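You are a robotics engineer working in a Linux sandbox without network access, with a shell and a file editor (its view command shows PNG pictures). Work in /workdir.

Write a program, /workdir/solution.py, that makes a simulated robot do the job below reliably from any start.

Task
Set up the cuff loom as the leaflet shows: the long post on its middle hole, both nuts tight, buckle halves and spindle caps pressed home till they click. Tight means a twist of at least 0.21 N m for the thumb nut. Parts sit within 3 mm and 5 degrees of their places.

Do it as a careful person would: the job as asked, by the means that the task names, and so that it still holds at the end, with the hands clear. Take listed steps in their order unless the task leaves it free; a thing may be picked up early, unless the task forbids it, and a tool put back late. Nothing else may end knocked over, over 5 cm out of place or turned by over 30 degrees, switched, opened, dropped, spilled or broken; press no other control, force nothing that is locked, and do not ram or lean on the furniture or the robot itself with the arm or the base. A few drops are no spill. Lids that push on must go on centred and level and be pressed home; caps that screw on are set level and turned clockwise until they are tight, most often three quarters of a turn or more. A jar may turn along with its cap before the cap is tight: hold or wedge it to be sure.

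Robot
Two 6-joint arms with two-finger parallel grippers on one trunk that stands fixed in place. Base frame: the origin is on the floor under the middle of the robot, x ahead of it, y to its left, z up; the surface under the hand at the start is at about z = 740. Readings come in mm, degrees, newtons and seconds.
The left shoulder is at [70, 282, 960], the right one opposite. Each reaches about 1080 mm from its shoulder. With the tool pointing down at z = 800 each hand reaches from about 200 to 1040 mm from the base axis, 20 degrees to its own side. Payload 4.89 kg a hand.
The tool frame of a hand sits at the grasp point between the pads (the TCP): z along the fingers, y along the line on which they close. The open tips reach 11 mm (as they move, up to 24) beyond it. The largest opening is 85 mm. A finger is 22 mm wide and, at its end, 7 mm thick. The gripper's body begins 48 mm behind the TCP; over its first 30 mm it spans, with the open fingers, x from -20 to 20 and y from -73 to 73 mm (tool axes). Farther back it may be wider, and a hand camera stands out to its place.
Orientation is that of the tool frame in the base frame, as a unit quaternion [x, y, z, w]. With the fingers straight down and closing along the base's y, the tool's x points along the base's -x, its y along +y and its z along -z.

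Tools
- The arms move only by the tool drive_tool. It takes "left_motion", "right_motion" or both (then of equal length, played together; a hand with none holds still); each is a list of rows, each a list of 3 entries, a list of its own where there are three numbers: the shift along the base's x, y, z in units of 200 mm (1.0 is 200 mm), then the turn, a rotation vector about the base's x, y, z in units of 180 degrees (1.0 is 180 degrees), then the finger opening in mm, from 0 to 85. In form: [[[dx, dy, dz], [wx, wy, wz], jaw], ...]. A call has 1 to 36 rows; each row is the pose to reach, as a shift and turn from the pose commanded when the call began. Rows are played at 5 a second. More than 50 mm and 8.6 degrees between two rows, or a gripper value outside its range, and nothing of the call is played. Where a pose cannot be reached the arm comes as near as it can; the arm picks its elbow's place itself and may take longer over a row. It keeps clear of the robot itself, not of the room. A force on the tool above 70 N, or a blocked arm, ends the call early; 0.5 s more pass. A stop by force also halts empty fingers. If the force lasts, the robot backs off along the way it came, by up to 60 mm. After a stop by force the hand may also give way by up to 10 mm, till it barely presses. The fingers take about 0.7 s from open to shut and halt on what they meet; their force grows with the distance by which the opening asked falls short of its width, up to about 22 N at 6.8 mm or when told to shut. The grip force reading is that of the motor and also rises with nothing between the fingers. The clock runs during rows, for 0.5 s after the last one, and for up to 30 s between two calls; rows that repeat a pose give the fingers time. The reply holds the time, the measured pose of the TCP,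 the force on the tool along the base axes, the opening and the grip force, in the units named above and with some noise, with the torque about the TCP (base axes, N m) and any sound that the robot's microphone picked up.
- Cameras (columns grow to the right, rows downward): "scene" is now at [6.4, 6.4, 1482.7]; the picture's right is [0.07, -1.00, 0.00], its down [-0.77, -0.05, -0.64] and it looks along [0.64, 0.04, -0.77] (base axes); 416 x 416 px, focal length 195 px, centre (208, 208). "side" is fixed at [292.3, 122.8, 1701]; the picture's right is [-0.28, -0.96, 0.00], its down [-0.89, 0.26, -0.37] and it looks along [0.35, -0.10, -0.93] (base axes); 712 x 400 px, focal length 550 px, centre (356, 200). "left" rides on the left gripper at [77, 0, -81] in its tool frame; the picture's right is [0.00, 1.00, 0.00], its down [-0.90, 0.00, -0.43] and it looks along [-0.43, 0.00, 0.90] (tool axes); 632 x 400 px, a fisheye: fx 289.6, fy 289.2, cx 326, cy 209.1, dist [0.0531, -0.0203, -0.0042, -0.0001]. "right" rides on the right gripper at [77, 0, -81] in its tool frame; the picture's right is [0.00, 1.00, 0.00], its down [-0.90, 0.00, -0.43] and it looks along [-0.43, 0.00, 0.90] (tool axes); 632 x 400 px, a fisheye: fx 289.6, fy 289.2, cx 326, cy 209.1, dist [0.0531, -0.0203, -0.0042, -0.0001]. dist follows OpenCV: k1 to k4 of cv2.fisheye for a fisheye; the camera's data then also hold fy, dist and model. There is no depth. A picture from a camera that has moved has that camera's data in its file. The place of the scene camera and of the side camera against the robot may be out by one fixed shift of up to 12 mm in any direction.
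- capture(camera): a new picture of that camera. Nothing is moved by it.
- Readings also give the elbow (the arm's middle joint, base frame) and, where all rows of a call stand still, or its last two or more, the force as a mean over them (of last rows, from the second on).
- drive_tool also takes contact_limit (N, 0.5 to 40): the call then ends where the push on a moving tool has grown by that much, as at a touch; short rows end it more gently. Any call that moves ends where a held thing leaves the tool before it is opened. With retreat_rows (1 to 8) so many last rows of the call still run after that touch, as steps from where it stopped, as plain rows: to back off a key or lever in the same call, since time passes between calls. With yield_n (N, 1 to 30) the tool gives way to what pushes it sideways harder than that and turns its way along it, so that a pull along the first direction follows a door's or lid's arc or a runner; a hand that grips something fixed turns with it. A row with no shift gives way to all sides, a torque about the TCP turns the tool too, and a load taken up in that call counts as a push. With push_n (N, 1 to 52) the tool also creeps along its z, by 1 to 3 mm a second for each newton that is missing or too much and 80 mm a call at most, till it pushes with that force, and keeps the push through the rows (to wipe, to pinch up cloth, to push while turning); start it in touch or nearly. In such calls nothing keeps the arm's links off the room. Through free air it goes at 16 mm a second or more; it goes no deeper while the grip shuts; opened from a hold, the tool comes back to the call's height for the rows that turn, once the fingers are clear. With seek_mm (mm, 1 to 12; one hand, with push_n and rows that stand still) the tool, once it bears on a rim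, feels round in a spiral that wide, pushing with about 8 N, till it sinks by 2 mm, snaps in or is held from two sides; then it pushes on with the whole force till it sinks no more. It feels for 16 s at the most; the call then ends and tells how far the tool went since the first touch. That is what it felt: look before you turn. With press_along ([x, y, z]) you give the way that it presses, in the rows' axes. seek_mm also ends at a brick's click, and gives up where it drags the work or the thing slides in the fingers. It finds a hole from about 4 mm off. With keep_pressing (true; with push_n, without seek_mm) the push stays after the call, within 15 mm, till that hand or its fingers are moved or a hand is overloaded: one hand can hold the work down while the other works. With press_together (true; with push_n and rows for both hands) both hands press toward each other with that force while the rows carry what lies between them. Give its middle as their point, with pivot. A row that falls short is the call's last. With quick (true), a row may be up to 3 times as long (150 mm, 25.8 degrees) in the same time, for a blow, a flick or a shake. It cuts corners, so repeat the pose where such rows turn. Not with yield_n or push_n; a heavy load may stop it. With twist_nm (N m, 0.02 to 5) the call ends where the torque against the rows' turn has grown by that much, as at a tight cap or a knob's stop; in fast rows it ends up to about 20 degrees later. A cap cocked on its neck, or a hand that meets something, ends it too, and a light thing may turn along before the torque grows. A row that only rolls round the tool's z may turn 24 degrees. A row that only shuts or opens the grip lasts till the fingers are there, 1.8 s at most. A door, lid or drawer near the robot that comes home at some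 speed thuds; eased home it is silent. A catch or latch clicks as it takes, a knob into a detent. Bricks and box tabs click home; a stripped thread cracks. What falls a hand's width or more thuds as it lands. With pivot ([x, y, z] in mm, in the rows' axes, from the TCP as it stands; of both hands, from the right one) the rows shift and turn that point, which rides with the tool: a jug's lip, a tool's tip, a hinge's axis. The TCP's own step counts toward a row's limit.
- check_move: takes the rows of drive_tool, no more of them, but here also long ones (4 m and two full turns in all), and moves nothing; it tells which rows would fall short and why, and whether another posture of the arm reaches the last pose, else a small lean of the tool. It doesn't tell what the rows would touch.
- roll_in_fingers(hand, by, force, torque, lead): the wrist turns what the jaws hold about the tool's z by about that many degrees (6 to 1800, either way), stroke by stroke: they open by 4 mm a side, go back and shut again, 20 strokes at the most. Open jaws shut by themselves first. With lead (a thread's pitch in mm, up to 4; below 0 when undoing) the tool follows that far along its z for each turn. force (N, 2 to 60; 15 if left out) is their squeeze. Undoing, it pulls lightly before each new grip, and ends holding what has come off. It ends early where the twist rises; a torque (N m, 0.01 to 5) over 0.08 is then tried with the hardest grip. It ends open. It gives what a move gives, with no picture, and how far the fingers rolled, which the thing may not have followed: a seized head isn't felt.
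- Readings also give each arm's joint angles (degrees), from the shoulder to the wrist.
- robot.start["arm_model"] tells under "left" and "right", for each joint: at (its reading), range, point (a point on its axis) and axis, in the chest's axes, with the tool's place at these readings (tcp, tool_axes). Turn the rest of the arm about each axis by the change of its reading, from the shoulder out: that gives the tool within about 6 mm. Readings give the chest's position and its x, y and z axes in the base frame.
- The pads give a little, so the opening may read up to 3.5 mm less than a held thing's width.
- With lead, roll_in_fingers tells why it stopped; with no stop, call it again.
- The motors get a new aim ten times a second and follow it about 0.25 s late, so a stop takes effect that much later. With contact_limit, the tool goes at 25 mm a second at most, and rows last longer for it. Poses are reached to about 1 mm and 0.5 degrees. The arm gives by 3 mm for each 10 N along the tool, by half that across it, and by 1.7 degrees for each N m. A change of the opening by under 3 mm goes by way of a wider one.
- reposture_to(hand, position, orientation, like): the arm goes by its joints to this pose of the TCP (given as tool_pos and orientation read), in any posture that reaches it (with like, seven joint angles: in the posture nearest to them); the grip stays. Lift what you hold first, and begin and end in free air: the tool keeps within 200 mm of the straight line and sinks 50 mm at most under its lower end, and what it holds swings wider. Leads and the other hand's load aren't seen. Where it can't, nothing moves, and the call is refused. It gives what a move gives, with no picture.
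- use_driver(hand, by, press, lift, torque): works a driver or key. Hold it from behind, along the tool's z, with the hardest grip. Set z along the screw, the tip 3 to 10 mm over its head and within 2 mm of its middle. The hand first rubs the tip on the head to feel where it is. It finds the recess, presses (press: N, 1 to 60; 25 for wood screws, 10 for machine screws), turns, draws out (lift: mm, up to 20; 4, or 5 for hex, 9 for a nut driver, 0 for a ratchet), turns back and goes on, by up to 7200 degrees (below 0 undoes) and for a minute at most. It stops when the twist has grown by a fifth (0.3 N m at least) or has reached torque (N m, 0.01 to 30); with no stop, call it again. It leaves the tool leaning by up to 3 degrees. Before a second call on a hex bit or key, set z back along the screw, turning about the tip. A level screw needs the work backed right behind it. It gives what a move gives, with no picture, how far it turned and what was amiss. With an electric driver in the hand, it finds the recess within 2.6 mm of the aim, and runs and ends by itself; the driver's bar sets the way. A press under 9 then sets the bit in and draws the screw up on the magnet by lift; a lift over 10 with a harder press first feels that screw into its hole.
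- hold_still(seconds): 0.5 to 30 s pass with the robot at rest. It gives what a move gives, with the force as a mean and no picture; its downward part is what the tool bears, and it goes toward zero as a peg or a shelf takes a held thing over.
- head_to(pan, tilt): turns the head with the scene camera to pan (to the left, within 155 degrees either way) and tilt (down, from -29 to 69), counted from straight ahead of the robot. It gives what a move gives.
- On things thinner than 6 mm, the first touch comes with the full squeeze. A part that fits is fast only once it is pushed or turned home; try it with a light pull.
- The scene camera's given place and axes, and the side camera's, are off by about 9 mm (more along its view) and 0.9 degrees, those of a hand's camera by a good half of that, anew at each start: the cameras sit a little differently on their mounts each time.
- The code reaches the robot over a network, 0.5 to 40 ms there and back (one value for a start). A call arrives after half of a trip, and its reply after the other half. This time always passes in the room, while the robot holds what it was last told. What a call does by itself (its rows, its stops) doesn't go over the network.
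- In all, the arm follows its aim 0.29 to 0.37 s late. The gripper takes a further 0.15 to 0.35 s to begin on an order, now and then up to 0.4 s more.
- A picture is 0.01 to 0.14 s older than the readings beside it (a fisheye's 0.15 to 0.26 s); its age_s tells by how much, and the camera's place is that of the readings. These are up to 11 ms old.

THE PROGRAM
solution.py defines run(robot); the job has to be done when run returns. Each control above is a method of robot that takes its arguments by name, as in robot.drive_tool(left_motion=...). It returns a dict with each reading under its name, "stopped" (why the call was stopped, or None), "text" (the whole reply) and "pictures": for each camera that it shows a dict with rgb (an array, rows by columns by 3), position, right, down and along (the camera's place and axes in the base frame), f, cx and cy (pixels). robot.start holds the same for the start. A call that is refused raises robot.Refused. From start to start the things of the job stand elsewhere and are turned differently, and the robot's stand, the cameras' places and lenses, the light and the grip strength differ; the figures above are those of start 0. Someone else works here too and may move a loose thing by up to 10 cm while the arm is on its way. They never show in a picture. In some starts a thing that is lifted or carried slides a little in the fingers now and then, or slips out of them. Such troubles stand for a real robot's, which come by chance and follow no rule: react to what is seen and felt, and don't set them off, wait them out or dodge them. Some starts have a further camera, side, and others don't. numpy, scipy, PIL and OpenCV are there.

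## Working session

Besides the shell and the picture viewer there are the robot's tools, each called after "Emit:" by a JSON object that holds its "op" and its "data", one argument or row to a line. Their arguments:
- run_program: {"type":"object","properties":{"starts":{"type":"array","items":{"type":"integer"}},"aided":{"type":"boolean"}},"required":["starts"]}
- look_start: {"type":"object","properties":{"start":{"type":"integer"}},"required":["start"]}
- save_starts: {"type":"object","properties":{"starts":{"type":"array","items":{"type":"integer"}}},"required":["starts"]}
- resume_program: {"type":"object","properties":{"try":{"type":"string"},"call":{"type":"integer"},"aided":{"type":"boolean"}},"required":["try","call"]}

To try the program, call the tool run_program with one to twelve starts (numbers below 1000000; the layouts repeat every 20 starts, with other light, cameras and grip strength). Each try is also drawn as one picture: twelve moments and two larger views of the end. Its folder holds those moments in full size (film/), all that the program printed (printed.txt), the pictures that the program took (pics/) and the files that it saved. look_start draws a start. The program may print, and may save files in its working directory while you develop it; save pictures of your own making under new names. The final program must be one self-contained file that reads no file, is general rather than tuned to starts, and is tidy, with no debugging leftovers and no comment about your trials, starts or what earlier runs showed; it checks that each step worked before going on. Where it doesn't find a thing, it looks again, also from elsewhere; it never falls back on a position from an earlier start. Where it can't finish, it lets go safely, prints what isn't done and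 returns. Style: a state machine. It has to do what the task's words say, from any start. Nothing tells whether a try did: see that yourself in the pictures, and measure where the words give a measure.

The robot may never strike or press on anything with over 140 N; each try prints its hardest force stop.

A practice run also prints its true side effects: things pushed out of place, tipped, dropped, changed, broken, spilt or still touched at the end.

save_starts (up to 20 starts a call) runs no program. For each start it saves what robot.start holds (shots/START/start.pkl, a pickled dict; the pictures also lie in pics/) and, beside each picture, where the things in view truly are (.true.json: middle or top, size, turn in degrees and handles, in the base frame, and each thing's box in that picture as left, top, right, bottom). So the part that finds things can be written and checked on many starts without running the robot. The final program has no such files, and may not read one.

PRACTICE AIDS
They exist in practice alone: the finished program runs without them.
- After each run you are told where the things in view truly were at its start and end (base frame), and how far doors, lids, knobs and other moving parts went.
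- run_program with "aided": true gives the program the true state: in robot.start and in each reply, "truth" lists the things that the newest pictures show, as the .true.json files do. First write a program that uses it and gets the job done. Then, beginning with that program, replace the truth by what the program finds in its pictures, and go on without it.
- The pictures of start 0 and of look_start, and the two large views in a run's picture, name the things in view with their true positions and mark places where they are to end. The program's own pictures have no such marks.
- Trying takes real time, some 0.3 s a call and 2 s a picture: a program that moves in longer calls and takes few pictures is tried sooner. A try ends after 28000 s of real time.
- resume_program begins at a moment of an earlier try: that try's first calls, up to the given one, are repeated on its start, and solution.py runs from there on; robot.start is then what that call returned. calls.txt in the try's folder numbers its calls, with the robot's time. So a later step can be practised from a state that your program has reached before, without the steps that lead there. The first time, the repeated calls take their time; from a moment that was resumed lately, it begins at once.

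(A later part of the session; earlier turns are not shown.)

Emit:
{"op": "run_program", "data": {
  "starts": [68,69,70,72,74,75,76,78,79,80],
  "aided": true
}}

```text
start 68: the program ran to its end; ended at 877 s after 295 calls; force stops 0; side effects: none; picture: runs/023_start68/film.png
truly, at the start (base frame, mm): cuff loom bed middle [554.0, -50.0, 761.0], turned -90.0 degrees; short post middle [621.0, -246.0, 770.0], turned 85.0 degrees; long post middle [669.0, 122.0, 770.0], turned -92.0 degrees; bobbin spindle middle [698.0, -24.0, 781.0], turned 90.0 degrees; orange bobbin middle [427.0, 194.0, 762.0], turned 113.0 degrees; bobbin spindle middle [698.0, -76.0, 781.0], turned 90.0 degrees; green bobbin middle [749.0, -266.0, 762.0], turned -164.0 degrees; red buckle tongue middle [523.0, -324.0, 746.0], turned -17.0 degrees; red buckle socket middle [525.0, 270.0, 746.0], turned -155.0 degrees; thumb nut middle [592.0, 260.0, 747.0], turned -3.0 degrees; thumb nut middle [423.0, -163.0, 747.0], turned 37.0 degrees; spindle cap middle [753.0, 71.0, 749.0], turned -55.0 degrees; spindle cap middle [311.0, -179.0, 749.0], turned 14.0 degrees; guide plate middle [628.0, -450.0, 745.0], turned -98.0 degrees; pin block middle [523.0, -460.0, 752.0], turned -78.0 degrees; ball post middle [643.0, -535.0, 756.0], turned -90.0 degrees
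truly, at the end (base frame, mm): cuff loom bed middle [554.0, -49.0, 761.0], turned -90.0 degrees; short post middle [523.0, 109.0, 788.0], turned -90.0 degrees; long post middle [522.0, -181.0, 788.0], turned 82.0 degrees; bobbin spindle middle [597.0, -94.0, 782.0], turned 90.0 degrees; orange bobbin middle [597.0, -4.0, 784.0], turned 112.0 degrees; bobbin spindle middle [597.0, -4.0, 782.0], turned 90.0 degrees; green bobbin middle [597.0, -93.0, 784.0], turned -163.0 degrees; red buckle tongue middle [523.0, 68.0, 812.0], turned -180.0 degrees; red buckle socket middle [523.0, -116.0, 813.0], turned 151.0 degrees; thumb nut middle [523.0, 136.0, 773.0], turned -114.0 degrees; thumb nut middle [522.0, -214.0, 773.0], turned 98.0 degrees; spindle cap middle [597.0, -94.0, 818.0], turned -56.0 degrees; spindle cap middle [597.0, -4.0, 818.0], turned 24.0 degrees; teal tier middle [443.0, 550.0, 761.0], turned -86.0 degrees; purple sample bracelet middle [421.0, 427.0, 749.0], turned 132.0 degrees; pin block middle [523.0, -460.0, 752.0], turned -78.0 degrees
t193 nut of the short post: the part slipped out of the fingers
t221 nut of the short post: the fingers closed to 0 mm, not on the part
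real 1149 s, sim 877 s, calls 295, pics 57

start 69: the program ran to its end; ended at 1339 s after 375 calls; force stops 0; side effects: none; picture: runs/023_start69/film.png
truly, at the start (base frame, mm): cuff loom bed middle [654.0, 50.0, 761.0], turned -90.0 degrees; short post middle [721.0, -114.0, 770.0], turned 89.0 degrees; long post middle [760.0, 191.0, 770.0], turned -89.0 degrees; bobbin spindle middle [798.0, 76.0, 781.0], turned 90.0 degrees; orange bobbin middle [794.0, -122.0, 762.0], turned -84.0 degrees; bobbin spindle middle [798.0, 24.0, 781.0], turned 90.0 degrees; green bobbin middle [444.0, -162.0, 762.0], turned -47.0 degrees; red buckle tongue middle [621.0, -271.0, 746.0], turned -14.0 degrees; red buckle socket middle [696.0, 310.0, 746.0], turned -175.0 degrees; thumb nut middle [738.0, 367.0, 747.0], turned -119.0 degrees; thumb nut middle [540.0, -66.0, 747.0], turned -73.0 degrees; spindle cap middle [819.0, 183.0, 749.0], turned -178.0 degrees; spindle cap middle [546.0, -295.0, 749.0], turned -152.0 degrees; pin block middle [623.0, -360.0, 752.0], turned -78.0 degrees; guide plate middle [728.0, -350.0, 745.0], turned -98.0 degrees; ball post middle [743.0, -435.0, 756.0], turned -90.0 degrees
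truly, at the end (base frame, mm): cuff loom bed middle [654.0, 50.0, 761.0], turned -90.0 degrees; short post middle [622.0, 208.0, 788.0], turned -88.0 degrees; long post middle [623.0, -82.0, 788.0], turned 83.0 degrees; bobbin spindle middle [802.0, 76.0, 781.0], turned 101.0 degrees; orange bobbin middle [794.0, -122.0, 762.0], turned -84.0 degrees; bobbin spindle middle [798.0, 24.0, 781.0], turned 90.0 degrees; green bobbin middle [444.0, -162.0, 762.0], turned -47.0 degrees; red buckle tongue middle [622.0, 167.0, 812.0], turned -2.0 degrees; red buckle socket middle [623.0, -18.0, 813.0], turned 85.0 degrees; thumb nut middle [623.0, -115.0, 773.0], turned 119.0 degrees; thumb nut middle [622.0, 235.0, 773.0], turned -177.0 degrees; spindle cap middle [819.0, 183.0, 749.0], turned -178.0 degrees; spindle cap middle [546.0, -295.0, 749.0], turned -152.0 degrees; pink tier middle [398.0, 530.0, 761.0], turned -103.0 degrees; purple sample bracelet middle [522.0, 527.0, 749.0], turned 132.0 degrees; yellow sample bracelet middle [406.0, 653.0, 749.0], turned -128.0 degrees
t117 short post: the part slipped out of the fingers
t656 spindle of the orange bobbin: the part slipped out of the fingers
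t1326 spindle of the orange bobbin: the spindle is nowhere to be seen
real 1747 s, sim 1339 s, calls 375, pics 117

start 70: the program ran to its end; ended at 932 s after 298 calls; force stops 0; side effects: none; picture: runs/023_start70/film.png
truly, at the start (base frame, mm): cuff loom bed middle [469.0, 95.0, 761.0], turned -85.0 degrees; short post middle [617.0, -119.0, 770.0], turned 79.0 degrees; long post middle [670.0, 308.0, 770.0], turned -86.0 degrees; bobbin spindle middle [698.0, 126.0, 781.0], turned 90.0 degrees; orange bobbin middle [672.0, -20.0, 762.0], turned -76.0 degrees; bobbin spindle middle [698.0, 74.0, 781.0], turned 90.0 degrees; green bobbin middle [748.0, -106.0, 762.0], turned -16.0 degrees; red buckle tongue middle [569.0, -201.0, 746.0], turned 8.0 degrees; red buckle socket middle [408.0, 370.0, 746.0], turned -173.0 degrees; thumb nut middle [679.0, 479.0, 747.0], turned 178.0 degrees; thumb nut middle [635.0, -228.0, 747.0], turned 25.0 degrees; spindle cap middle [501.0, 441.0, 749.0], turned -33.0 degrees; spindle cap middle [680.0, -136.0, 749.0], turned 89.0 degrees; white sample bracelet middle [544.0, 573.0, 749.0], turned -58.0 degrees; purple sample bracelet middle [422.0, 577.0, 749.0], turned 132.0 degrees; pin block middle [523.0, -310.0, 752.0], turned -78.0 degrees
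truly, at the end (base frame, mm): cuff loom bed middle [468.0, 96.0, 761.0], turned -85.0 degrees; short post middle [423.0, 250.0, 788.0], turned -85.0 degrees; long post middle [448.0, -38.0, 788.0], turned 92.0 degrees; bobbin spindle middle [507.0, 145.0, 782.0], turned 85.0 degrees; orange bobbin middle [507.0, 145.0, 784.0], turned -74.0 degrees; bobbin spindle middle [515.0, 55.0, 782.0], turned 85.0 degrees; green bobbin middle [514.0, 56.0, 784.0], turned -12.0 degrees; red buckle tongue middle [426.0, 209.0, 812.0], turned -174.0 degrees; red buckle socket middle [443.0, 26.0, 812.0], turned -129.0 degrees; thumb nut middle [420.0, 278.0, 773.0], turned 69.0 degrees; thumb nut middle [451.0, -71.0, 773.0], turned 151.0 degrees; spindle cap middle [507.0, 145.0, 818.0], turned -38.0 degrees; spindle cap middle [515.0, 55.0, 818.0], turned 94.0 degrees; frame pin middle [515.0, -592.0, 801.0], turned 90.0 degrees; frame pin middle [550.0, -611.0, 801.0], turned 90.0 degrees; purple sample bracelet middle [422.0, 577.0, 749.0], turned 132.0 degrees
t68 survey: the close pictures don't show the parts where the overview did
t237 long post: the part slipped out of the fingers
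real 1236 s, sim 932 s, calls 298, pics 60

start 72: the program ran to its end; ended at 896 s after 302 calls; force stops 0; side effects: none; picture: runs/023_start72/film.png
truly, at the start (base frame, mm): cuff loom bed middle [579.0, 61.0, 761.0], turned -85.0 degrees; short post middle [721.0, -130.0, 770.0], turned 81.0 degrees; long post middle [735.0, 174.0, 770.0], turned -81.0 degrees; bobbin spindle middle [798.0, 76.0, 781.0], turned 90.0 degrees; orange bobbin middle [817.0, 218.0, 762.0], turned 115.0 degrees; bobbin spindle middle [798.0, 24.0, 781.0], turned 90.0 degrees; green bobbin middle [704.0, -227.0, 762.0], turned -176.0 degrees; red buckle tongue middle [625.0, -263.0, 746.0], turned -20.0 degrees; red buckle socket middle [571.0, 371.0, 746.0], turned -166.0 degrees; thumb nut middle [740.0, 300.0, 747.0], turned -165.0 degrees; thumb nut middle [553.0, -228.0, 747.0], turned -129.0 degrees; spindle cap middle [651.0, 316.0, 749.0], turned -160.0 degrees; spindle cap middle [811.0, -86.0, 749.0], turned -170.0 degrees; pin block middle [623.0, -360.0, 752.0], turned -78.0 degrees; guide plate middle [728.0, -350.0, 745.0], turned -98.0 degrees; ball post middle [743.0, -435.0, 756.0], turned -90.0 degrees
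truly, at the end (base frame, mm): cuff loom bed middle [578.0, 60.0, 761.0], turned -85.0 degrees; short post middle [533.0, 216.0, 788.0], turned -84.0 degrees; long post middle [558.0, -73.0, 788.0], turned 87.0 degrees; bobbin spindle middle [618.0, 109.0, 782.0], turned 95.0 degrees; orange bobbin middle [618.0, 109.0, 784.0], turned 117.0 degrees; bobbin spindle middle [625.0, 20.0, 782.0], turned 84.0 degrees; green bobbin middle [626.0, 20.0, 784.0], turned -171.0 degrees; red buckle tongue middle [537.0, 175.0, 812.0], turned -174.0 degrees; red buckle socket middle [553.0, -9.0, 813.0], turned 135.0 degrees; thumb nut middle [531.0, 242.0, 773.0], turned 97.0 degrees; thumb nut middle [560.0, -107.0, 773.0], turned -63.0 degrees; spindle cap middle [618.0, 109.0, 818.0], turned -164.0 degrees; spindle cap middle [625.0, 20.0, 818.0], turned -165.0 degrees; pink tier middle [398.0, 530.0, 761.0], turned -103.0 degrees; purple sample bracelet middle [522.0, 527.0, 749.0], turned 132.0 degrees; yellow sample bracelet middle [406.0, 653.0, 749.0], turned -128.0 degrees
t70 survey: the close pictures don't show the parts where the overview did
t263 nut of the short post: the part slipped out of the fingers
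real 1184 s, sim 896 s, calls 302, pics 63

start 74: the program ran to its end; ended at 1211 s after 411 calls; force stops 0; side effects: none; picture: runs/023_start74/film.png
truly, at the start (base frame, mm): cuff loom bed middle [553.0, 100.0, 761.0], turned -88.0 degrees; short post middle [678.0, -71.0, 770.0], turned 81.0 degrees; long post middle [684.0, 312.0, 770.0], turned -101.0 degrees; bobbin spindle middle [748.0, 126.0, 781.0], turned 90.0 degrees; orange bobbin middle [767.0, 440.0, 762.0], turned 168.0 degrees; bobbin spindle middle [748.0, 74.0, 781.0], turned 90.0 degrees; green bobbin middle [801.0, -106.0, 762.0], turned 176.0 degrees; red buckle tongue middle [495.0, -207.0, 746.0], turned 3.0 degrees; red buckle socket middle [512.0, 415.0, 746.0], turned 156.0 degrees; thumb nut middle [766.0, 308.0, 747.0], turned -40.0 degrees; thumb nut middle [665.0, -234.0, 747.0], turned 165.0 degrees; spindle cap middle [672.0, 160.0, 749.0], turned 145.0 degrees; spindle cap middle [691.0, -173.0, 749.0], turned 127.0 degrees; pin block middle [573.0, -310.0, 752.0], turned -78.0 degrees; guide plate middle [678.0, -300.0, 745.0], turned -98.0 degrees; ball post middle [693.0, -385.0, 756.0], turned -90.0 degrees
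truly, at the end (base frame, mm): cuff loom bed middle [549.0, 123.0, 761.0], turned -89.0 degrees; short post middle [515.0, 280.0, 788.0], turned -86.0 degrees; long post middle [521.0, -9.0, 788.0], turned 84.0 degrees; bobbin spindle middle [592.0, 169.0, 782.0], turned 90.0 degrees; orange bobbin middle [591.0, 169.0, 784.0], turned 159.0 degrees; bobbin spindle middle [593.0, 79.0, 782.0], turned 91.0 degrees; green bobbin middle [594.0, 80.0, 784.0], turned -173.0 degrees; red buckle tongue middle [515.0, 239.0, 812.0], turned -177.0 degrees; red buckle socket middle [519.0, 55.0, 812.0], turned 100.0 degrees; thumb nut middle [514.0, 307.0, 773.0], turned -147.0 degrees; thumb nut middle [521.0, -42.0, 773.0], turned -89.0 degrees; spindle cap middle [592.0, 169.0, 818.0], turned 146.0 degrees; spindle cap middle [593.0, 79.0, 818.0], turned 128.0 degrees; frame pin middle [565.0, -592.0, 801.0], turned 90.0 degrees; purple sample bracelet middle [472.0, 577.0, 749.0], turned 132.0 degrees; pink tier middle [348.0, 580.0, 761.0], turned -103.0 degrees
t640 buckle tongue: it doesn't go on
t709 buckle tongue: the part isn't in its place
t833 buckle tongue: the part isn't in its place
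real 1693 s, sim 1211 s, calls 411, pics 80

start 75: the program ran to its end; ended at 819 s after 256 calls; force stops 0; side effects: none; picture: runs/023_start75/film.png
truly, at the start (base frame, mm): cuff loom bed middle [482.0, 50.0, 761.0], turned -92.0 degrees; short post middle [617.0, -50.0, 770.0], turned 89.0 degrees; long post middle [680.0, 199.0, 770.0], turned -110.0 degrees; bobbin spindle middle [698.0, 76.0, 781.0], turned 90.0 degrees; orange bobbin middle [654.0, 316.0, 762.0], turned -8.0 degrees; bobbin spindle middle [698.0, 24.0, 781.0], turned 90.0 degrees; green bobbin middle [731.0, -152.0, 762.0], turned 123.0 degrees; red buckle tongue middle [545.0, -236.0, 746.0], turned -35.0 degrees; red buckle socket middle [561.0, 336.0, 746.0], turned 170.0 degrees; thumb nut middle [403.0, 417.0, 747.0], turned 28.0 degrees; thumb nut middle [416.0, -246.0, 747.0], turned -126.0 degrees; spindle cap middle [442.0, 308.0, 749.0], turned 55.0 degrees; spindle cap middle [684.0, -87.0, 749.0], turned -144.0 degrees; pin block middle [523.0, -360.0, 752.0], turned -78.0 degrees; guide plate middle [628.0, -350.0, 745.0], turned -98.0 degrees; ball post middle [643.0, -435.0, 756.0], turned -90.0 degrees
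truly, at the end (base frame, mm): cuff loom bed middle [482.0, 50.0, 761.0], turned -92.0 degrees; short post middle [456.0, 210.0, 788.0], turned 87.0 degrees; long post middle [656.0, 260.0, 770.0], turned -65.0 degrees; bobbin spindle middle [698.0, 76.0, 781.0], turned 90.0 degrees; orange bobbin middle [639.0, 327.0, 762.0], turned -33.0 degrees; bobbin spindle middle [698.0, 24.0, 781.0], turned 90.0 degrees; green bobbin middle [731.0, -152.0, 762.0], turned 123.0 degrees; red buckle tongue middle [545.0, -236.0, 746.0], turned -35.0 degrees; red buckle socket middle [561.0, 336.0, 746.0], turned 170.0 degrees; thumb nut middle [403.0, 417.0, 747.0], turned 28.0 degrees; thumb nut middle [416.0, -246.0, 747.0], turned -126.0 degrees; spindle cap middle [442.0, 308.0, 749.0], turned 55.0 degrees; spindle cap middle [684.0, -87.0, 749.0], turned -144.0 degrees; frame pin middle [515.0, -642.0, 801.0], turned 90.0 degrees; purple sample bracelet middle [422.0, 527.0, 749.0], turned 132.0 degrees; frame pin middle [550.0, -661.0, 801.0], turned 90.0 degrees
t194 long post: the part slipped out of the fingers
t806 long post: the long post is nowhere to be seen
real 1166 s, sim 819 s, calls 256, pics 102

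start 76: the program ran to its end; ended at 801 s after 258 calls; force stops 0; side effects: none; picture: runs/023_start76/film.png
truly, at the start (base frame, mm): cuff loom bed middle [578.0, 90.0, 761.0], turned -74.0 degrees; short post middle [754.0, -48.0, 770.0], turned 92.0 degrees; long post middle [720.0, 285.0, 770.0], turned -95.0 degrees; bobbin spindle middle [798.0, 126.0, 781.0], turned 90.0 degrees; orange bobbin middle [801.0, 319.0, 762.0], turned 74.0 degrees; bobbin spindle middle [798.0, 74.0, 781.0], turned 90.0 degrees; green bobbin middle [838.0, -193.0, 762.0], turned 123.0 degrees; red buckle tongue middle [527.0, -184.0, 746.0], turned -26.0 degrees; red buckle socket middle [637.0, 386.0, 746.0], turned -172.0 degrees; thumb nut middle [836.0, 407.0, 747.0], turned 70.0 degrees; thumb nut middle [749.0, -204.0, 747.0], turned 16.0 degrees; spindle cap middle [745.0, 389.0, 749.0], turned -121.0 degrees; spindle cap middle [775.0, 212.0, 749.0], turned -13.0 degrees; white sample bracelet middle [644.0, 573.0, 749.0], turned -58.0 degrees; pin block middle [623.0, -310.0, 752.0], turned -78.0 degrees; purple sample bracelet middle [522.0, 577.0, 749.0], turned 132.0 degrees
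truly, at the end (base frame, mm): cuff loom bed middle [578.0, 90.0, 761.0], turned -74.0 degrees; short post middle [504.0, 232.0, 788.0], turned -75.0 degrees; long post middle [586.0, -44.0, 788.0], turned 99.0 degrees; bobbin spindle middle [607.0, 146.0, 782.0], turned 87.0 degrees; orange bobbin middle [607.0, 146.0, 784.0], turned 70.0 degrees; bobbin spindle middle [633.0, 59.0, 782.0], turned 86.0 degrees; green bobbin middle [632.0, 60.0, 784.0], turned 119.0 degrees; red buckle tongue middle [515.0, 192.0, 812.0], turned 15.0 degrees; red buckle socket middle [567.0, 18.0, 812.0], turned 18.0 degrees; thumb nut middle [496.0, 259.0, 773.0], turned -47.0 degrees; thumb nut middle [595.0, -77.0, 773.0], turned -74.0 degrees; spindle cap middle [607.0, 146.0, 818.0], turned -124.0 degrees; spindle cap middle [633.0, 59.0, 818.0], turned -16.0 degrees; pink tier middle [398.0, 580.0, 761.0], turned -103.0 degrees; purple sample bracelet middle [522.0, 577.0, 749.0], turned 132.0 degrees; frame pin middle [615.0, -592.0, 801.0], turned 90.0 degrees
real 1118 s, sim 801 s, calls 258, pics 46

start 78: the program ran to its end; ended at 791 s after 259 calls; force stops 0; side effects: none; picture: runs/023_start78/film.png
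truly, at the start (base frame, mm): cuff loom bed middle [654.0, -50.0, 761.0], turned -90.0 degrees; short post middle [748.0, -188.0, 770.0], turned 89.0 degrees; long post middle [764.0, 110.0, 770.0], turned -72.0 degrees; bobbin spindle middle [798.0, -24.0, 781.0], turned 90.0 degrees; orange bobbin middle [705.0, 270.0, 762.0], turned 89.0 degrees; bobbin spindle middle [798.0, -76.0, 781.0], turned 90.0 degrees; green bobbin middle [823.0, -154.0, 762.0], turned -22.0 degrees; red buckle tongue middle [693.0, -315.0, 746.0], turned 5.0 degrees; red buckle socket middle [506.0, 238.0, 746.0], turned -156.0 degrees; thumb nut middle [844.0, 205.0, 747.0], turned -9.0 degrees; thumb nut middle [734.0, -374.0, 747.0], turned 87.0 degrees; spindle cap middle [468.0, 4.0, 749.0], turned 11.0 degrees; spindle cap middle [816.0, -278.0, 749.0], turned 5.0 degrees; pin block middle [623.0, -460.0, 752.0], turned -78.0 degrees; guide plate middle [728.0, -450.0, 745.0], turned -98.0 degrees; ball post middle [743.0, -535.0, 756.0], turned -90.0 degrees
truly, at the end (base frame, mm): cuff loom bed middle [654.0, -50.0, 761.0], turned -90.0 degrees; short post middle [623.0, 107.0, 788.0], turned -88.0 degrees; long post middle [623.0, -182.0, 788.0], turned 86.0 degrees; bobbin spindle middle [698.0, -95.0, 782.0], turned 90.0 degrees; orange bobbin middle [697.0, -5.0, 784.0], turned 88.0 degrees; bobbin spindle middle [698.0, -5.0, 782.0], turned 90.0 degrees; green bobbin middle [698.0, -95.0, 784.0], turned -22.0 degrees; red buckle tongue middle [623.0, 67.0, 812.0], turned -179.0 degrees; red buckle socket middle [622.0, -118.0, 813.0], turned 106.0 degrees; thumb nut middle [623.0, 135.0, 773.0], turned -120.0 degrees; thumb nut middle [623.0, -215.0, 773.0],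 turned 119.0 degrees; spindle cap middle [698.0, -5.0, 818.0], turned 14.0 degrees; spindle cap middle [698.0, -95.0, 818.0], turned 6.0 degrees; yellow sample bracelet middle [406.0, 553.0, 749.0], turned -128.0 degrees; teal tier middle [543.0, 550.0, 761.0], turned -86.0 degrees; pink tier middle [398.0, 430.0, 761.0], turned -102.0 degrees
real 1133 s, sim 791 s, calls 259, pics 46

start 79: the program ran to its end; ended at 1034 s after 340 calls; force stops 0; side effects: none; picture: runs/023_start79/film.png
truly, at the start (base frame, mm): cuff loom bed middle [554.0, -50.0, 761.0], turned -90.0 degrees; short post middle [675.0, -162.0, 770.0], turned 103.0 degrees; long post middle [669.0, 82.0, 770.0], turned -74.0 degrees; bobbin spindle middle [698.0, -24.0, 781.0], turned 90.0 degrees; orange bobbin middle [703.0, -259.0, 762.0], turned -129.0 degrees; bobbin spindle middle [698.0, -76.0, 781.0], turned 90.0 degrees; green bobbin middle [419.0, -64.0, 762.0], turned 22.0 degrees; red buckle tongue middle [528.0, -331.0, 746.0], turned -37.0 degrees; red buckle socket middle [469.0, 270.0, 746.0], turned 171.0 degrees; thumb nut middle [743.0, 300.0, 747.0], turned 53.0 degrees; thumb nut middle [358.0, -143.0, 747.0], turned -175.0 degrees; spindle cap middle [735.0, -174.0, 749.0], turned 25.0 degrees; spindle cap middle [395.0, -285.0, 749.0], turned 68.0 degrees; white sample bracelet middle [544.0, 423.0, 749.0], turned -58.0 degrees; pin block middle [523.0, -460.0, 752.0], turned -78.0 degrees; guide plate middle [628.0, -450.0, 745.0], turned -98.0 degrees
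truly, at the end (base frame, mm): cuff loom bed middle [554.0, -50.0, 761.0], turned -90.0 degrees; short post middle [523.0, 108.0, 788.0], turned -87.0 degrees; long post middle [522.0, -182.0, 788.0], turned 87.0 degrees; bobbin spindle middle [598.0, -95.0, 782.0], turned 90.0 degrees; orange bobbin middle [597.0, -5.0, 784.0], turned -113.0 degrees; bobbin spindle middle [597.0, -6.0, 782.0], turned 90.0 degrees; green bobbin middle [598.0, -95.0, 784.0], turned 79.0 degrees; red buckle tongue middle [523.0, 67.0, 812.0], turned -3.0 degrees; red buckle socket middle [522.0, -117.0, 813.0], turned 51.0 degrees; thumb nut middle [523.0, 135.0, 773.0], turned -57.0 degrees; thumb nut middle [522.0, -215.0, 773.0], turned 132.0 degrees; spindle cap middle [598.0, -95.0, 818.0], turned 25.0 degrees; spindle cap middle [597.0, -6.0, 818.0], turned 76.0 degrees; teal tier middle [443.0, 550.0, 761.0], turned -86.0 degrees; pin block middle [523.0, -460.0, 752.0], turned -78.0 degrees; purple sample bracelet middle [422.0, 427.0, 749.0], turned 132.0 degrees
t374 nut of the long post: the part slipped out of the fingers
t811 green bobbin: the part slipped out of the fingers
real 1385 s, sim 1034 s, calls 340, pics 71

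start 80: the program ran to its end; ended at 799 s after 259 calls; force stops 0; side effects: none; picture: runs/023_start80/film.png
truly, at the start (base frame, mm): cuff loom bed middle [604.0, 50.0, 761.0], turned -90.0 degrees; short post middle [668.0, -110.0, 770.0], turned 88.0 degrees; long post middle [702.0, 242.0, 770.0], turned -71.0 degrees; bobbin spindle middle [748.0, 76.0, 781.0], turned 90.0 degrees; orange bobbin middle [492.0, 344.0, 762.0], turned 26.0 degrees; bobbin spindle middle [748.0, 24.0, 781.0], turned 90.0 degrees; green bobbin middle [718.0, -253.0, 762.0], turned 0.0 degrees; red buckle tongue middle [621.0, -269.0, 746.0], turned 20.0 degrees; red buckle socket middle [597.0, 357.0, 746.0], turned -169.0 degrees; thumb nut middle [698.0, 382.0, 747.0], turned 90.0 degrees; thumb nut middle [748.0, -139.0, 747.0], turned 80.0 degrees; spindle cap middle [491.0, 232.0, 749.0], turned -36.0 degrees; spindle cap middle [493.0, -186.0, 749.0], turned -54.0 degrees; pin block middle [573.0, -360.0, 752.0], turned -78.0 degrees; guide plate middle [678.0, -350.0, 745.0], turned -98.0 degrees; ball post middle [693.0, -435.0, 756.0], turned -90.0 degrees
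truly, at the end (base frame, mm): cuff loom bed middle [604.0, 50.0, 761.0], turned -90.0 degrees; short post middle [573.0, 208.0, 788.0], turned -90.0 degrees; long post middle [573.0, -82.0, 788.0], turned 84.0 degrees; bobbin spindle middle [647.0, 95.0, 782.0], turned 90.0 degrees; orange bobbin middle [647.0, 95.0, 784.0], turned 25.0 degrees; bobbin spindle middle [647.0, 5.0, 782.0], turned 91.0 degrees; green bobbin middle [647.0, 5.0, 784.0], turned 0.0 degrees; red buckle tongue middle [573.0, 167.0, 812.0], turned -178.0 degrees; red buckle socket middle [573.0, -17.0, 812.0], turned -71.0 degrees; thumb nut middle [573.0, 235.0, 773.0], turned -22.0 degrees; thumb nut middle [573.0, -115.0, 773.0], turned 144.0 degrees; spindle cap middle [647.0, 95.0, 818.0], turned -36.0 degrees; spindle cap middle [647.0, 5.0, 818.0], turned -54.0 degrees; purple sample bracelet middle [472.0, 527.0, 749.0], turned 132.0 degrees; pink tier middle [348.0, 530.0, 761.0], turned -103.0 degrees; frame pin middle [565.0, -642.0, 801.0], turned 90.0 degrees
real 1114 s, sim 798 s, calls 259, pics 46
```

```bash
cd /workdir && awk '/PRINT long post: the part slipped/{f=1} f' runs/023_start75/log.txt | grep -v ' land \|#[0-9]* [lr] \|bed share' | cut -c1-330 | head -50
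```

```text
PRINT long post: the part slipped out of the fingers
STATE recover long post t194
STATE search long post t198
   #70 capture pic 16
   #72 capture pic 17
   #74 capture pic 18
     settle candidates long post merit 0.07 [448.31 -49.96 753.69] yaw 88.0 tilt 0.2 moved [ 0.76 -0.13 -4.24] truth-est [208.67 340.72 -14.31] tilt 90
     settle candidates long post merit 0.06 [450.52 -50.53 756.04] yaw 89.9 tilt 0.5 moved [ 4.07 -0.62 -1.8 ] truth-est [205.36 341.21 -16.75] tilt 90
     settle candidates long post merit 0.15 [690.94 227.89 740.44] yaw 70.2 tilt 0.5 moved [-0.06 -0.74  0.2 ] truth-est [-24.28  61.31  -0.75] tilt 90
     settle candidates long post merit 0.15 [696.08 228.14 740.18] yaw 67.2 tilt 6.1 moved [ 0.75 -0.62 -2.09] truth-est [-25.09  61.19   1.54] tilt 90
     standing long post 0.89 [656. 260. 771.] t0;
     candidates long post 0.58 [656. 260. 771.] t0; long post 0.40 [665. 224. 809.] t8; long post 0.13 [656. 284. 844.] t81; long post 0.09 [681. 199. 768.] t6; truth-est [ 0.4   0.24 -0.55] tilt 90
STATE search long post t210
   #76 capture pic 19
   #78 capture pic 20
   #81 capture pic 21
   #83 capture pic 22
     settle candidates long post merit 0.07 [446.78 -49.55 758.66] yaw 89.3 tilt 1.3 moved [-1.08 -0.51  0.19] truth-est [210.08 340.85 -18.74] tilt 90
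     settle candidates long post merit 0.08 [449.25 -47.2  758.09] yaw 84.1 tilt 9.1 moved [-5.26  0.53 -2.8 ] truth-est [214.26 339.81 -15.75] tilt 90
     settle candidates long post merit 0.19 [691.3  228.37 740.17] yaw 70.0 tilt 0.2 moved [ 0.35 -0.04  0.16] truth-est [-24.68  60.61  -0.71] tilt 90
     settle candidates long post merit 0.17 [696.03 229.71 743.88] yaw 68.2 tilt 9.8 moved [-0.81  0.64  0.42] truth-est [-23.52  59.93  -0.97] tilt 90
     standing long post 0.83 [655. 260. 771.] t0;
     candidates long post 0.52 [655. 260. 771.] t0; long post 0.34 [660. 227. 817.] t7; long post 0.19 [681. 199. 771.] t0; long post 0.07 [446. -81. 789.] t1; truth-est [ 0.71 -0.36 -0.55] tilt 90
STATE search long post t247
   #86 capture pic 23
   #88 capture pic 24
   #90 capture pic 25
     settle candidates long post merit 0.06 [448.37 -49.46 753.33] yaw 87.6 tilt 0.5 moved [ 0.53  0.03 -4.47] truth-est [208.76 340.09 -14.08] tilt 90
     settle candidates long post merit 0.08 [450.71 -52.03 753.78] yaw 80.5 tilt 7.5 moved [-3.43  0.97 -1.68] truth-est [212.72 339.15 -16.87] tilt 90
     settle candidates long post merit 0.17 [690.94 228.59 740.  ] yaw 70.0 tilt 0.1 moved [ 0.08  0.15 -0.01] truth-est [-24.42  60.42  -0.54] tilt 90
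     settle candidates long post merit 0.16 [696.18 228.03 741.25] yaw 67.7 tilt 8.1 moved [-0.14  0.25 -0.57] truth-est [-24.2   60.32   0.02] tilt 90
     standing long post 0.88 [656. 260. 771.] t0;
     candidates long post 0.56 [656. 260. 771.] t0; long post 0.36 [663. 227. 809.] t3; long post 0.17 [680. 200. 771.] t0; long post 0.15 [629. 272. 845.] t82; truth-est [ 0.38 -0.04 -0.55] tilt 90
STATE search long post t270
   #92 capture pic 26
   #94 capture pic 27
   #96 capture pic 28
     settle candidates long post merit 0.00 [447.07 -49.57 758.  ] yaw 87.9 tilt 0.0 moved [0. 0. 0.] truth-est [210.08 340.4  -18.55] tilt 90
     settle candidates long post merit 0.00 [447.07 -49.57 758.  ] yaw 87.9 tilt 0.0 moved [0. 0. 0.] truth-est [210.08 340.4  -18.55] tilt 90
     settle candidates long post merit 0.15 [691.02 228.22 738.2 ] yaw 70.2 tilt 0.3 moved [ 0.19 -0.07 -1.65] truth-est [-24.53  60.64   1.1 ] tilt 90
     settle candidates long post merit 0.14 [696.88 227.01 741.4 ] yaw 63.0 tilt 7.5 moved [-1.05  1.84  1.07] truth-est [-23.29  58.72  -1.62] tilt 90
     standing long post 0.88 [656. 260. 771.] t0;
     candidates long post 0.57 [656. 260. 771.] t0; long post 0.16 [670. 229. 817.] t6; long post 0.15 [681. 199. 769.] t0; long post 0.00 [446. -80. 789.] t0; truth-est [ 0.47  0.07 -0.55] tilt 90
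STATE search long post t294
   #99 capture pic 29
   #101 capture pic 30
   #104 capture pic 31
   #106 capture pic 32
     settle candidates long post merit 0.06 [445.31 -48.75 759.99] yaw 90.2 tilt 0.7 moved [-0.6   0.6   1.91] truth-est [210.93 339.68 -20.46] tilt 90
     settle candidates long post merit 0.05 [442.11 -43.55 761.52] yaw 93.4 tilt 4.7 moved [-0.3   3.96  1.27] truth-est [210.63 336.31 -19.82] tilt 90
```

```bash
cd /workdir && awk '/PRINT spindle of the orange bobbin: the part slipped/{f=1} f' runs/023_start69/log.txt | grep -v ' land \|#[0-9]* [lr] \|bed share' | cut -c1-300 | head -50; cat t21.py
```

```text
PRINT spindle of the orange bobbin: the part slipped out of the fingers
STATE recover spindle of the orange bobbin t656
STATE search spindle of the orange bobbin t659
   #194 capture pic 37
   #196 capture pic 38
   #198 capture pic 39
     settle candidates spindle merit 0.06 [694.75  94.47 744.75] yaw -89.9 tilt 1.0 moved [-2.12 -0.62  0.74] truth-est [106.7  -18.09  -1.24] tilt 8
     settle candidates spindle merit 0.11 [691.54  97.04 745.57] yaw -89.7 tilt 7.0 moved [-1.73  0.36  1.29] truth-est [106.32 -19.07  -1.79] tilt 8
     settle candidates spindle merit 0.56 [799.32  75.21 744.42] yaw -0.0 tilt 1.4 moved [ 1.96 -0.21  0.41] truth-est [ 1.89  0.26 -0.91] tilt 8
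     settle candidates spindle merit 0.57 [799.16  75.12 742.96] yaw 0.3 tilt 2.4 moved [ 2.48 -0.22 -1.07] truth-est [1.38 0.28 0.57] tilt 8
     settle candidates spindle merit 0.42 [880.28  62.57 751.72] yaw -4.1 tilt 57.8 moved [-0.34  0.93  0.98] truth-est [-109.96   15.5     9.32] tilt 8
     settle candidates spindle merit 0.31 [875.87 -23.13 773.63] yaw -3.7 tilt 118.6 moved [ 0.6  -0.17 -1.07] truth-est [-44.98  45.49  25.32] tilt 0
     settle candidates spindle merit 0.31 [872.06  -3.77 783.63] yaw -3.1 tilt 117.3 moved [ 0.32  0.26 -0.18] truth-est [-40.76  26.61  14.59] tilt 0
     settle candidates spindle merit 0.28 [863.6   70.82 803.02] yaw -5.7 tilt 115.8 moved [-0.44  1.    0.35] truth-est [-27.97   2.04  -5.73] tilt 8
     settle candidates spindle merit 0.39 [789.2   78.53 773.58] yaw 160.5 tilt 134.7 moved [ 1.64  0.57 -1.61] truth-est [-12.72   5.22  33.78] tilt 8
     settle candidates spindle merit 0.22 [878.16 110.01 788.01] yaw -4.1 tilt 117.1 moved [ 0.12  0.57 -0.73] truth-est [-42.85 -36.14  10.09] tilt 8
     settle candidates spindle merit 0.18 [888.79 130.68 768.65] yaw -4.7 tilt 114.6 moved [ 0.03  0.99 -0.55] truth-est [-52.79 -57.17  27.97] tilt 8
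     settle candidates spindle merit 0.12 [659.06 136.87 759.81] yaw 177.7 tilt 106.3 moved [-0.51 -0.27 -0.85] truth-est [107.06 -57.96  31.69] tilt 8
     settle candidates spindle merit 0.57 [919.55 156.86 747.96] yaw -122.5 tilt 70.9 moved [-0.48  0.7   1.02] truth-est [-101.9   -49.07   20.76] tilt 8
     settle candidates spindle merit 0.79 [797.06  75.16 744.26] yaw 17.7 tilt 7.9 moved [ 0.66 -0.18  1.38] truth-est [-0.17  0.39 -0.4 ] tilt 8
     settle candidates spindle merit 0.34 [883.73 -49.32 731.35] yaw -170.2 tilt 8.4 moved [ 0.65  0.09 -1.45] truth-est [-80.26  73.32  12.55] tilt 0
     settle candidates spindle merit 0.35 [887.58  93.11 740.19] yaw -84.2 tilt 13.3 moved [ 0.51  0.81 -1.37] truth-est [-84.77  -8.49   4.33] tilt 8
     settle candidates spindle merit 0.24 [927.51 -26.91 737.81] yaw 101.2 tilt 4.2 moved [ 0.99 -0.03 -1.01] truth-est [-131.03   48.6     5.79] tilt 0
     candidates spindle 0.56 [800.  76. 782.] t1; spindle 0.25 [904. 125. 760.] t71; spindle 0.24 [843. -21. 756.] t119; spindle 0.16 [695. 134. 749.] t106; truth-est [ 1.89  0.26 -0.91] tilt 8
STATE search spindle of the orange bobbin t670
   #200 capture pic 40
   #202 capture pic 41
   #205 capture pic 42
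   #207 capture pic 43
     settle candidates spindle merit 0.12 [698.97  94.56 749.31] yaw -89.8 tilt 0.4 moved [ 1.64 -0.51  5.31] truth-est [102.76 -18.69  -5.81] tilt 8
     settle candidates spindle merit 0.15 [700.51  91.48 745.97] yaw -89.6 tilt 5.2 moved [ 3.64 -0.43  1.82] truth-est [100.76 -18.77  -2.32] tilt 8
     settle candidates spindle merit 0.80 [798.73  76.11 743.88] yaw -0.0 tilt 2.9 moved [ 1.39  1.87 -0.17] truth-est [ 2.47 -1.81 -0.33] tilt 8
     settle candidates spindle merit 0.80 [798.26  75.03 743.82] yaw -0.2 tilt 4.5 moved [ 1.55  1.64 -0.29] truth-est [ 2.31 -1.58 -0.21] tilt 8
     candidates spindle 0.80 [800.  78. 781.] t3; spindle 0.12 [699.  95. 787.] t0; truth-est [ 2.47 -1.81 -0.33] tilt 8
STATE search spindle of the orange bobbin t705
   #210 capture pic 44
   #212 capture pic 45
   #214 capture pic 46
     settle candidates spindle merit 0.20 [695.97  95.3  747.04] yaw -89.8 tilt 0.8 moved [-0.81  0.64  3.03] truth-est [105.55 -19.57  -3.53] tilt 8
     settle candidates spindle merit 0.22 [692.31  96.82 746.69] yaw -89.8 tilt 3.7 moved [-2.59  1.43  2.61] truth-est [107.34 -20.36  -3.11] tilt 8
     settle candidates spindle merit 0.51 [799.45  75.29 744.29] yaw -0.0 tilt 0.9 moved [ 1.62 -0.12  0.29] truth-est [ 2.23  0.18 -0.79] tilt 8
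     settle candidates spindle merit 0.52 [799.09  75.24 743.08] yaw -0.3 tilt 2.4 moved [ 2.45 -0.16 -0.95] truth-est [1.4  0.22 0.45] tilt 8
     settle candidates spindle merit 0.34 [887.27  71.04 767.19] yaw -6.2 tilt 111.9 moved [ 0.35  0.4  -0.17] truth-est [-50.59   2.18  27.8 ] tilt 8
     settle candidates spindle merit 0.46 [793.69  82.24 772.71] yaw 133.5 tilt 138.3 moved [-0.31 -0.44  3.43] truth-est [-8.33 12.35 36.29] tilt 8
     settle candidates spindle merit 0.31 [891.65 126.59 743.41] yaw -14.2 tilt 64.8 moved [-0.85  0.3   1.17] truth-est [-122.35  -41.55   21.6 ] tilt 8
     settle candidates spindle merit 0.29 [881.41 -17.22 764.78] yaw -5.7 tilt 110.3 moved [ 0.17  0.58 -0.39] truth-est [-48.33  38.7   29.22] tilt 0
     settle candidates spindle merit 0.38 [879.12   6.38 741.8 ] yaw -7.4 tilt 65.7 moved [-0.87  0.82  1.74] truth-est [-115.08   21.5    23.78] tilt 0
     settle candidates spindle merit 0.20 [659.03 136.92 754.6 ] yaw 178.4 tilt 113.3 moved [ 0.73 -1.96 -0.36] truth-est [108.59 -58.91  41.25] tilt 8
     settle candidates spindle merit 0.64 [926.33 186.36 760.04] yaw -114.9 tilt 66.6 moved [-0.96 -0.19  1.16] truth-est [-108.98  -79.54    6.1 ] tilt 8
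     settle candidates spindle merit 0.38 [861.76  84.99 746.83] yaw -0.8 tilt 68.3 moved [0.12 0.98 0.92] truth-est [-94.58  -7.45  20.33] tilt 8
from epi import *
import sys
def crop(v,img,p,half=30,size=200,inter=cv2.INTER_CUBIC):
    c=v.project(np.array(p,float));r=half*v.focal[0]/distance(p,v.camera.p)
    M=np.array([[size/2/r,0,size/2-c[0]*size/2/r],[0,size/2/r,size/2-c[1]*size/2/r]])
    return cv2.warpAffine(img,M,(size,size),flags=inter),M
def show(vs,thing,others,half=30,size=200,text=''):
    row=[];row2=[]
    for v in vs:
        im,M=crop(v,v.rgb,thing.middle,half,size)
        mk,_=crop(v,(v.masks(thing.kind.material).mean(0)*255).astype(np.uint8),thing.middle,half,size,cv2.INTER_NEAREST)
        mk=np.dstack([mk//2]*3)
        e=Edges(v,*thing.body,2,others)
        for q,w in zip(v.project(thing.pose(e.points)),e.weight):
            for I in (im,mk): cv2.circle(I,tuple(int(round(x)) for x in M@[*q,1]),1,(0,255,0) if w>0 else (255,0,255),-1)
        for s,p in near(others,thing.middle,50):
            e=Edges(v,s,p,2,[])
            for q in v.project(p(e.points)): cv2.circle(mk,tuple(int(round(x)) for x in M@[*q,1]),1,(255,0,0),-1)
        row.append(im);row2.append(mk)
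    im=np.hstack(row+row2);cv2.putText(im,text,(2,14),0,0.45,(255,0,0),1);return im
if __name__=='__main__':
    rows=[]
    for spec in sys.argv[1:]:
        run,pic=spec.split('/')
        for e in episodes(run,None,False):
            if e['pics'][1]!=int(pic): continue
            b=e['bench'];vs=e['views'];kind=e['job'].kind
            spot=vs[1].tool.p*(1,1,0)+(-20,0,850)
            r=b.candidates(vs,kind,spot,[e['w'].planner.home(e['job'])],True)
            tr=e['truth'][0] if e['truth'] else None
            m,t=r[0]
            rows.append(show(vs,t,b.bodies(),kind.shape.radius*1.4,200,'%s %.2f t%.0f/%s like %.2f'%(spec[-5:],m,t.pose.tilt,tr and tr['tilt'],likeness(vs,kind,t.pose,b.bodies()))))
            print(spec,m,t.middle,tr and tr['centre']);break
    cv2.imwrite('tmp/a.png',np.vstack(rows)[...,::-1])
```

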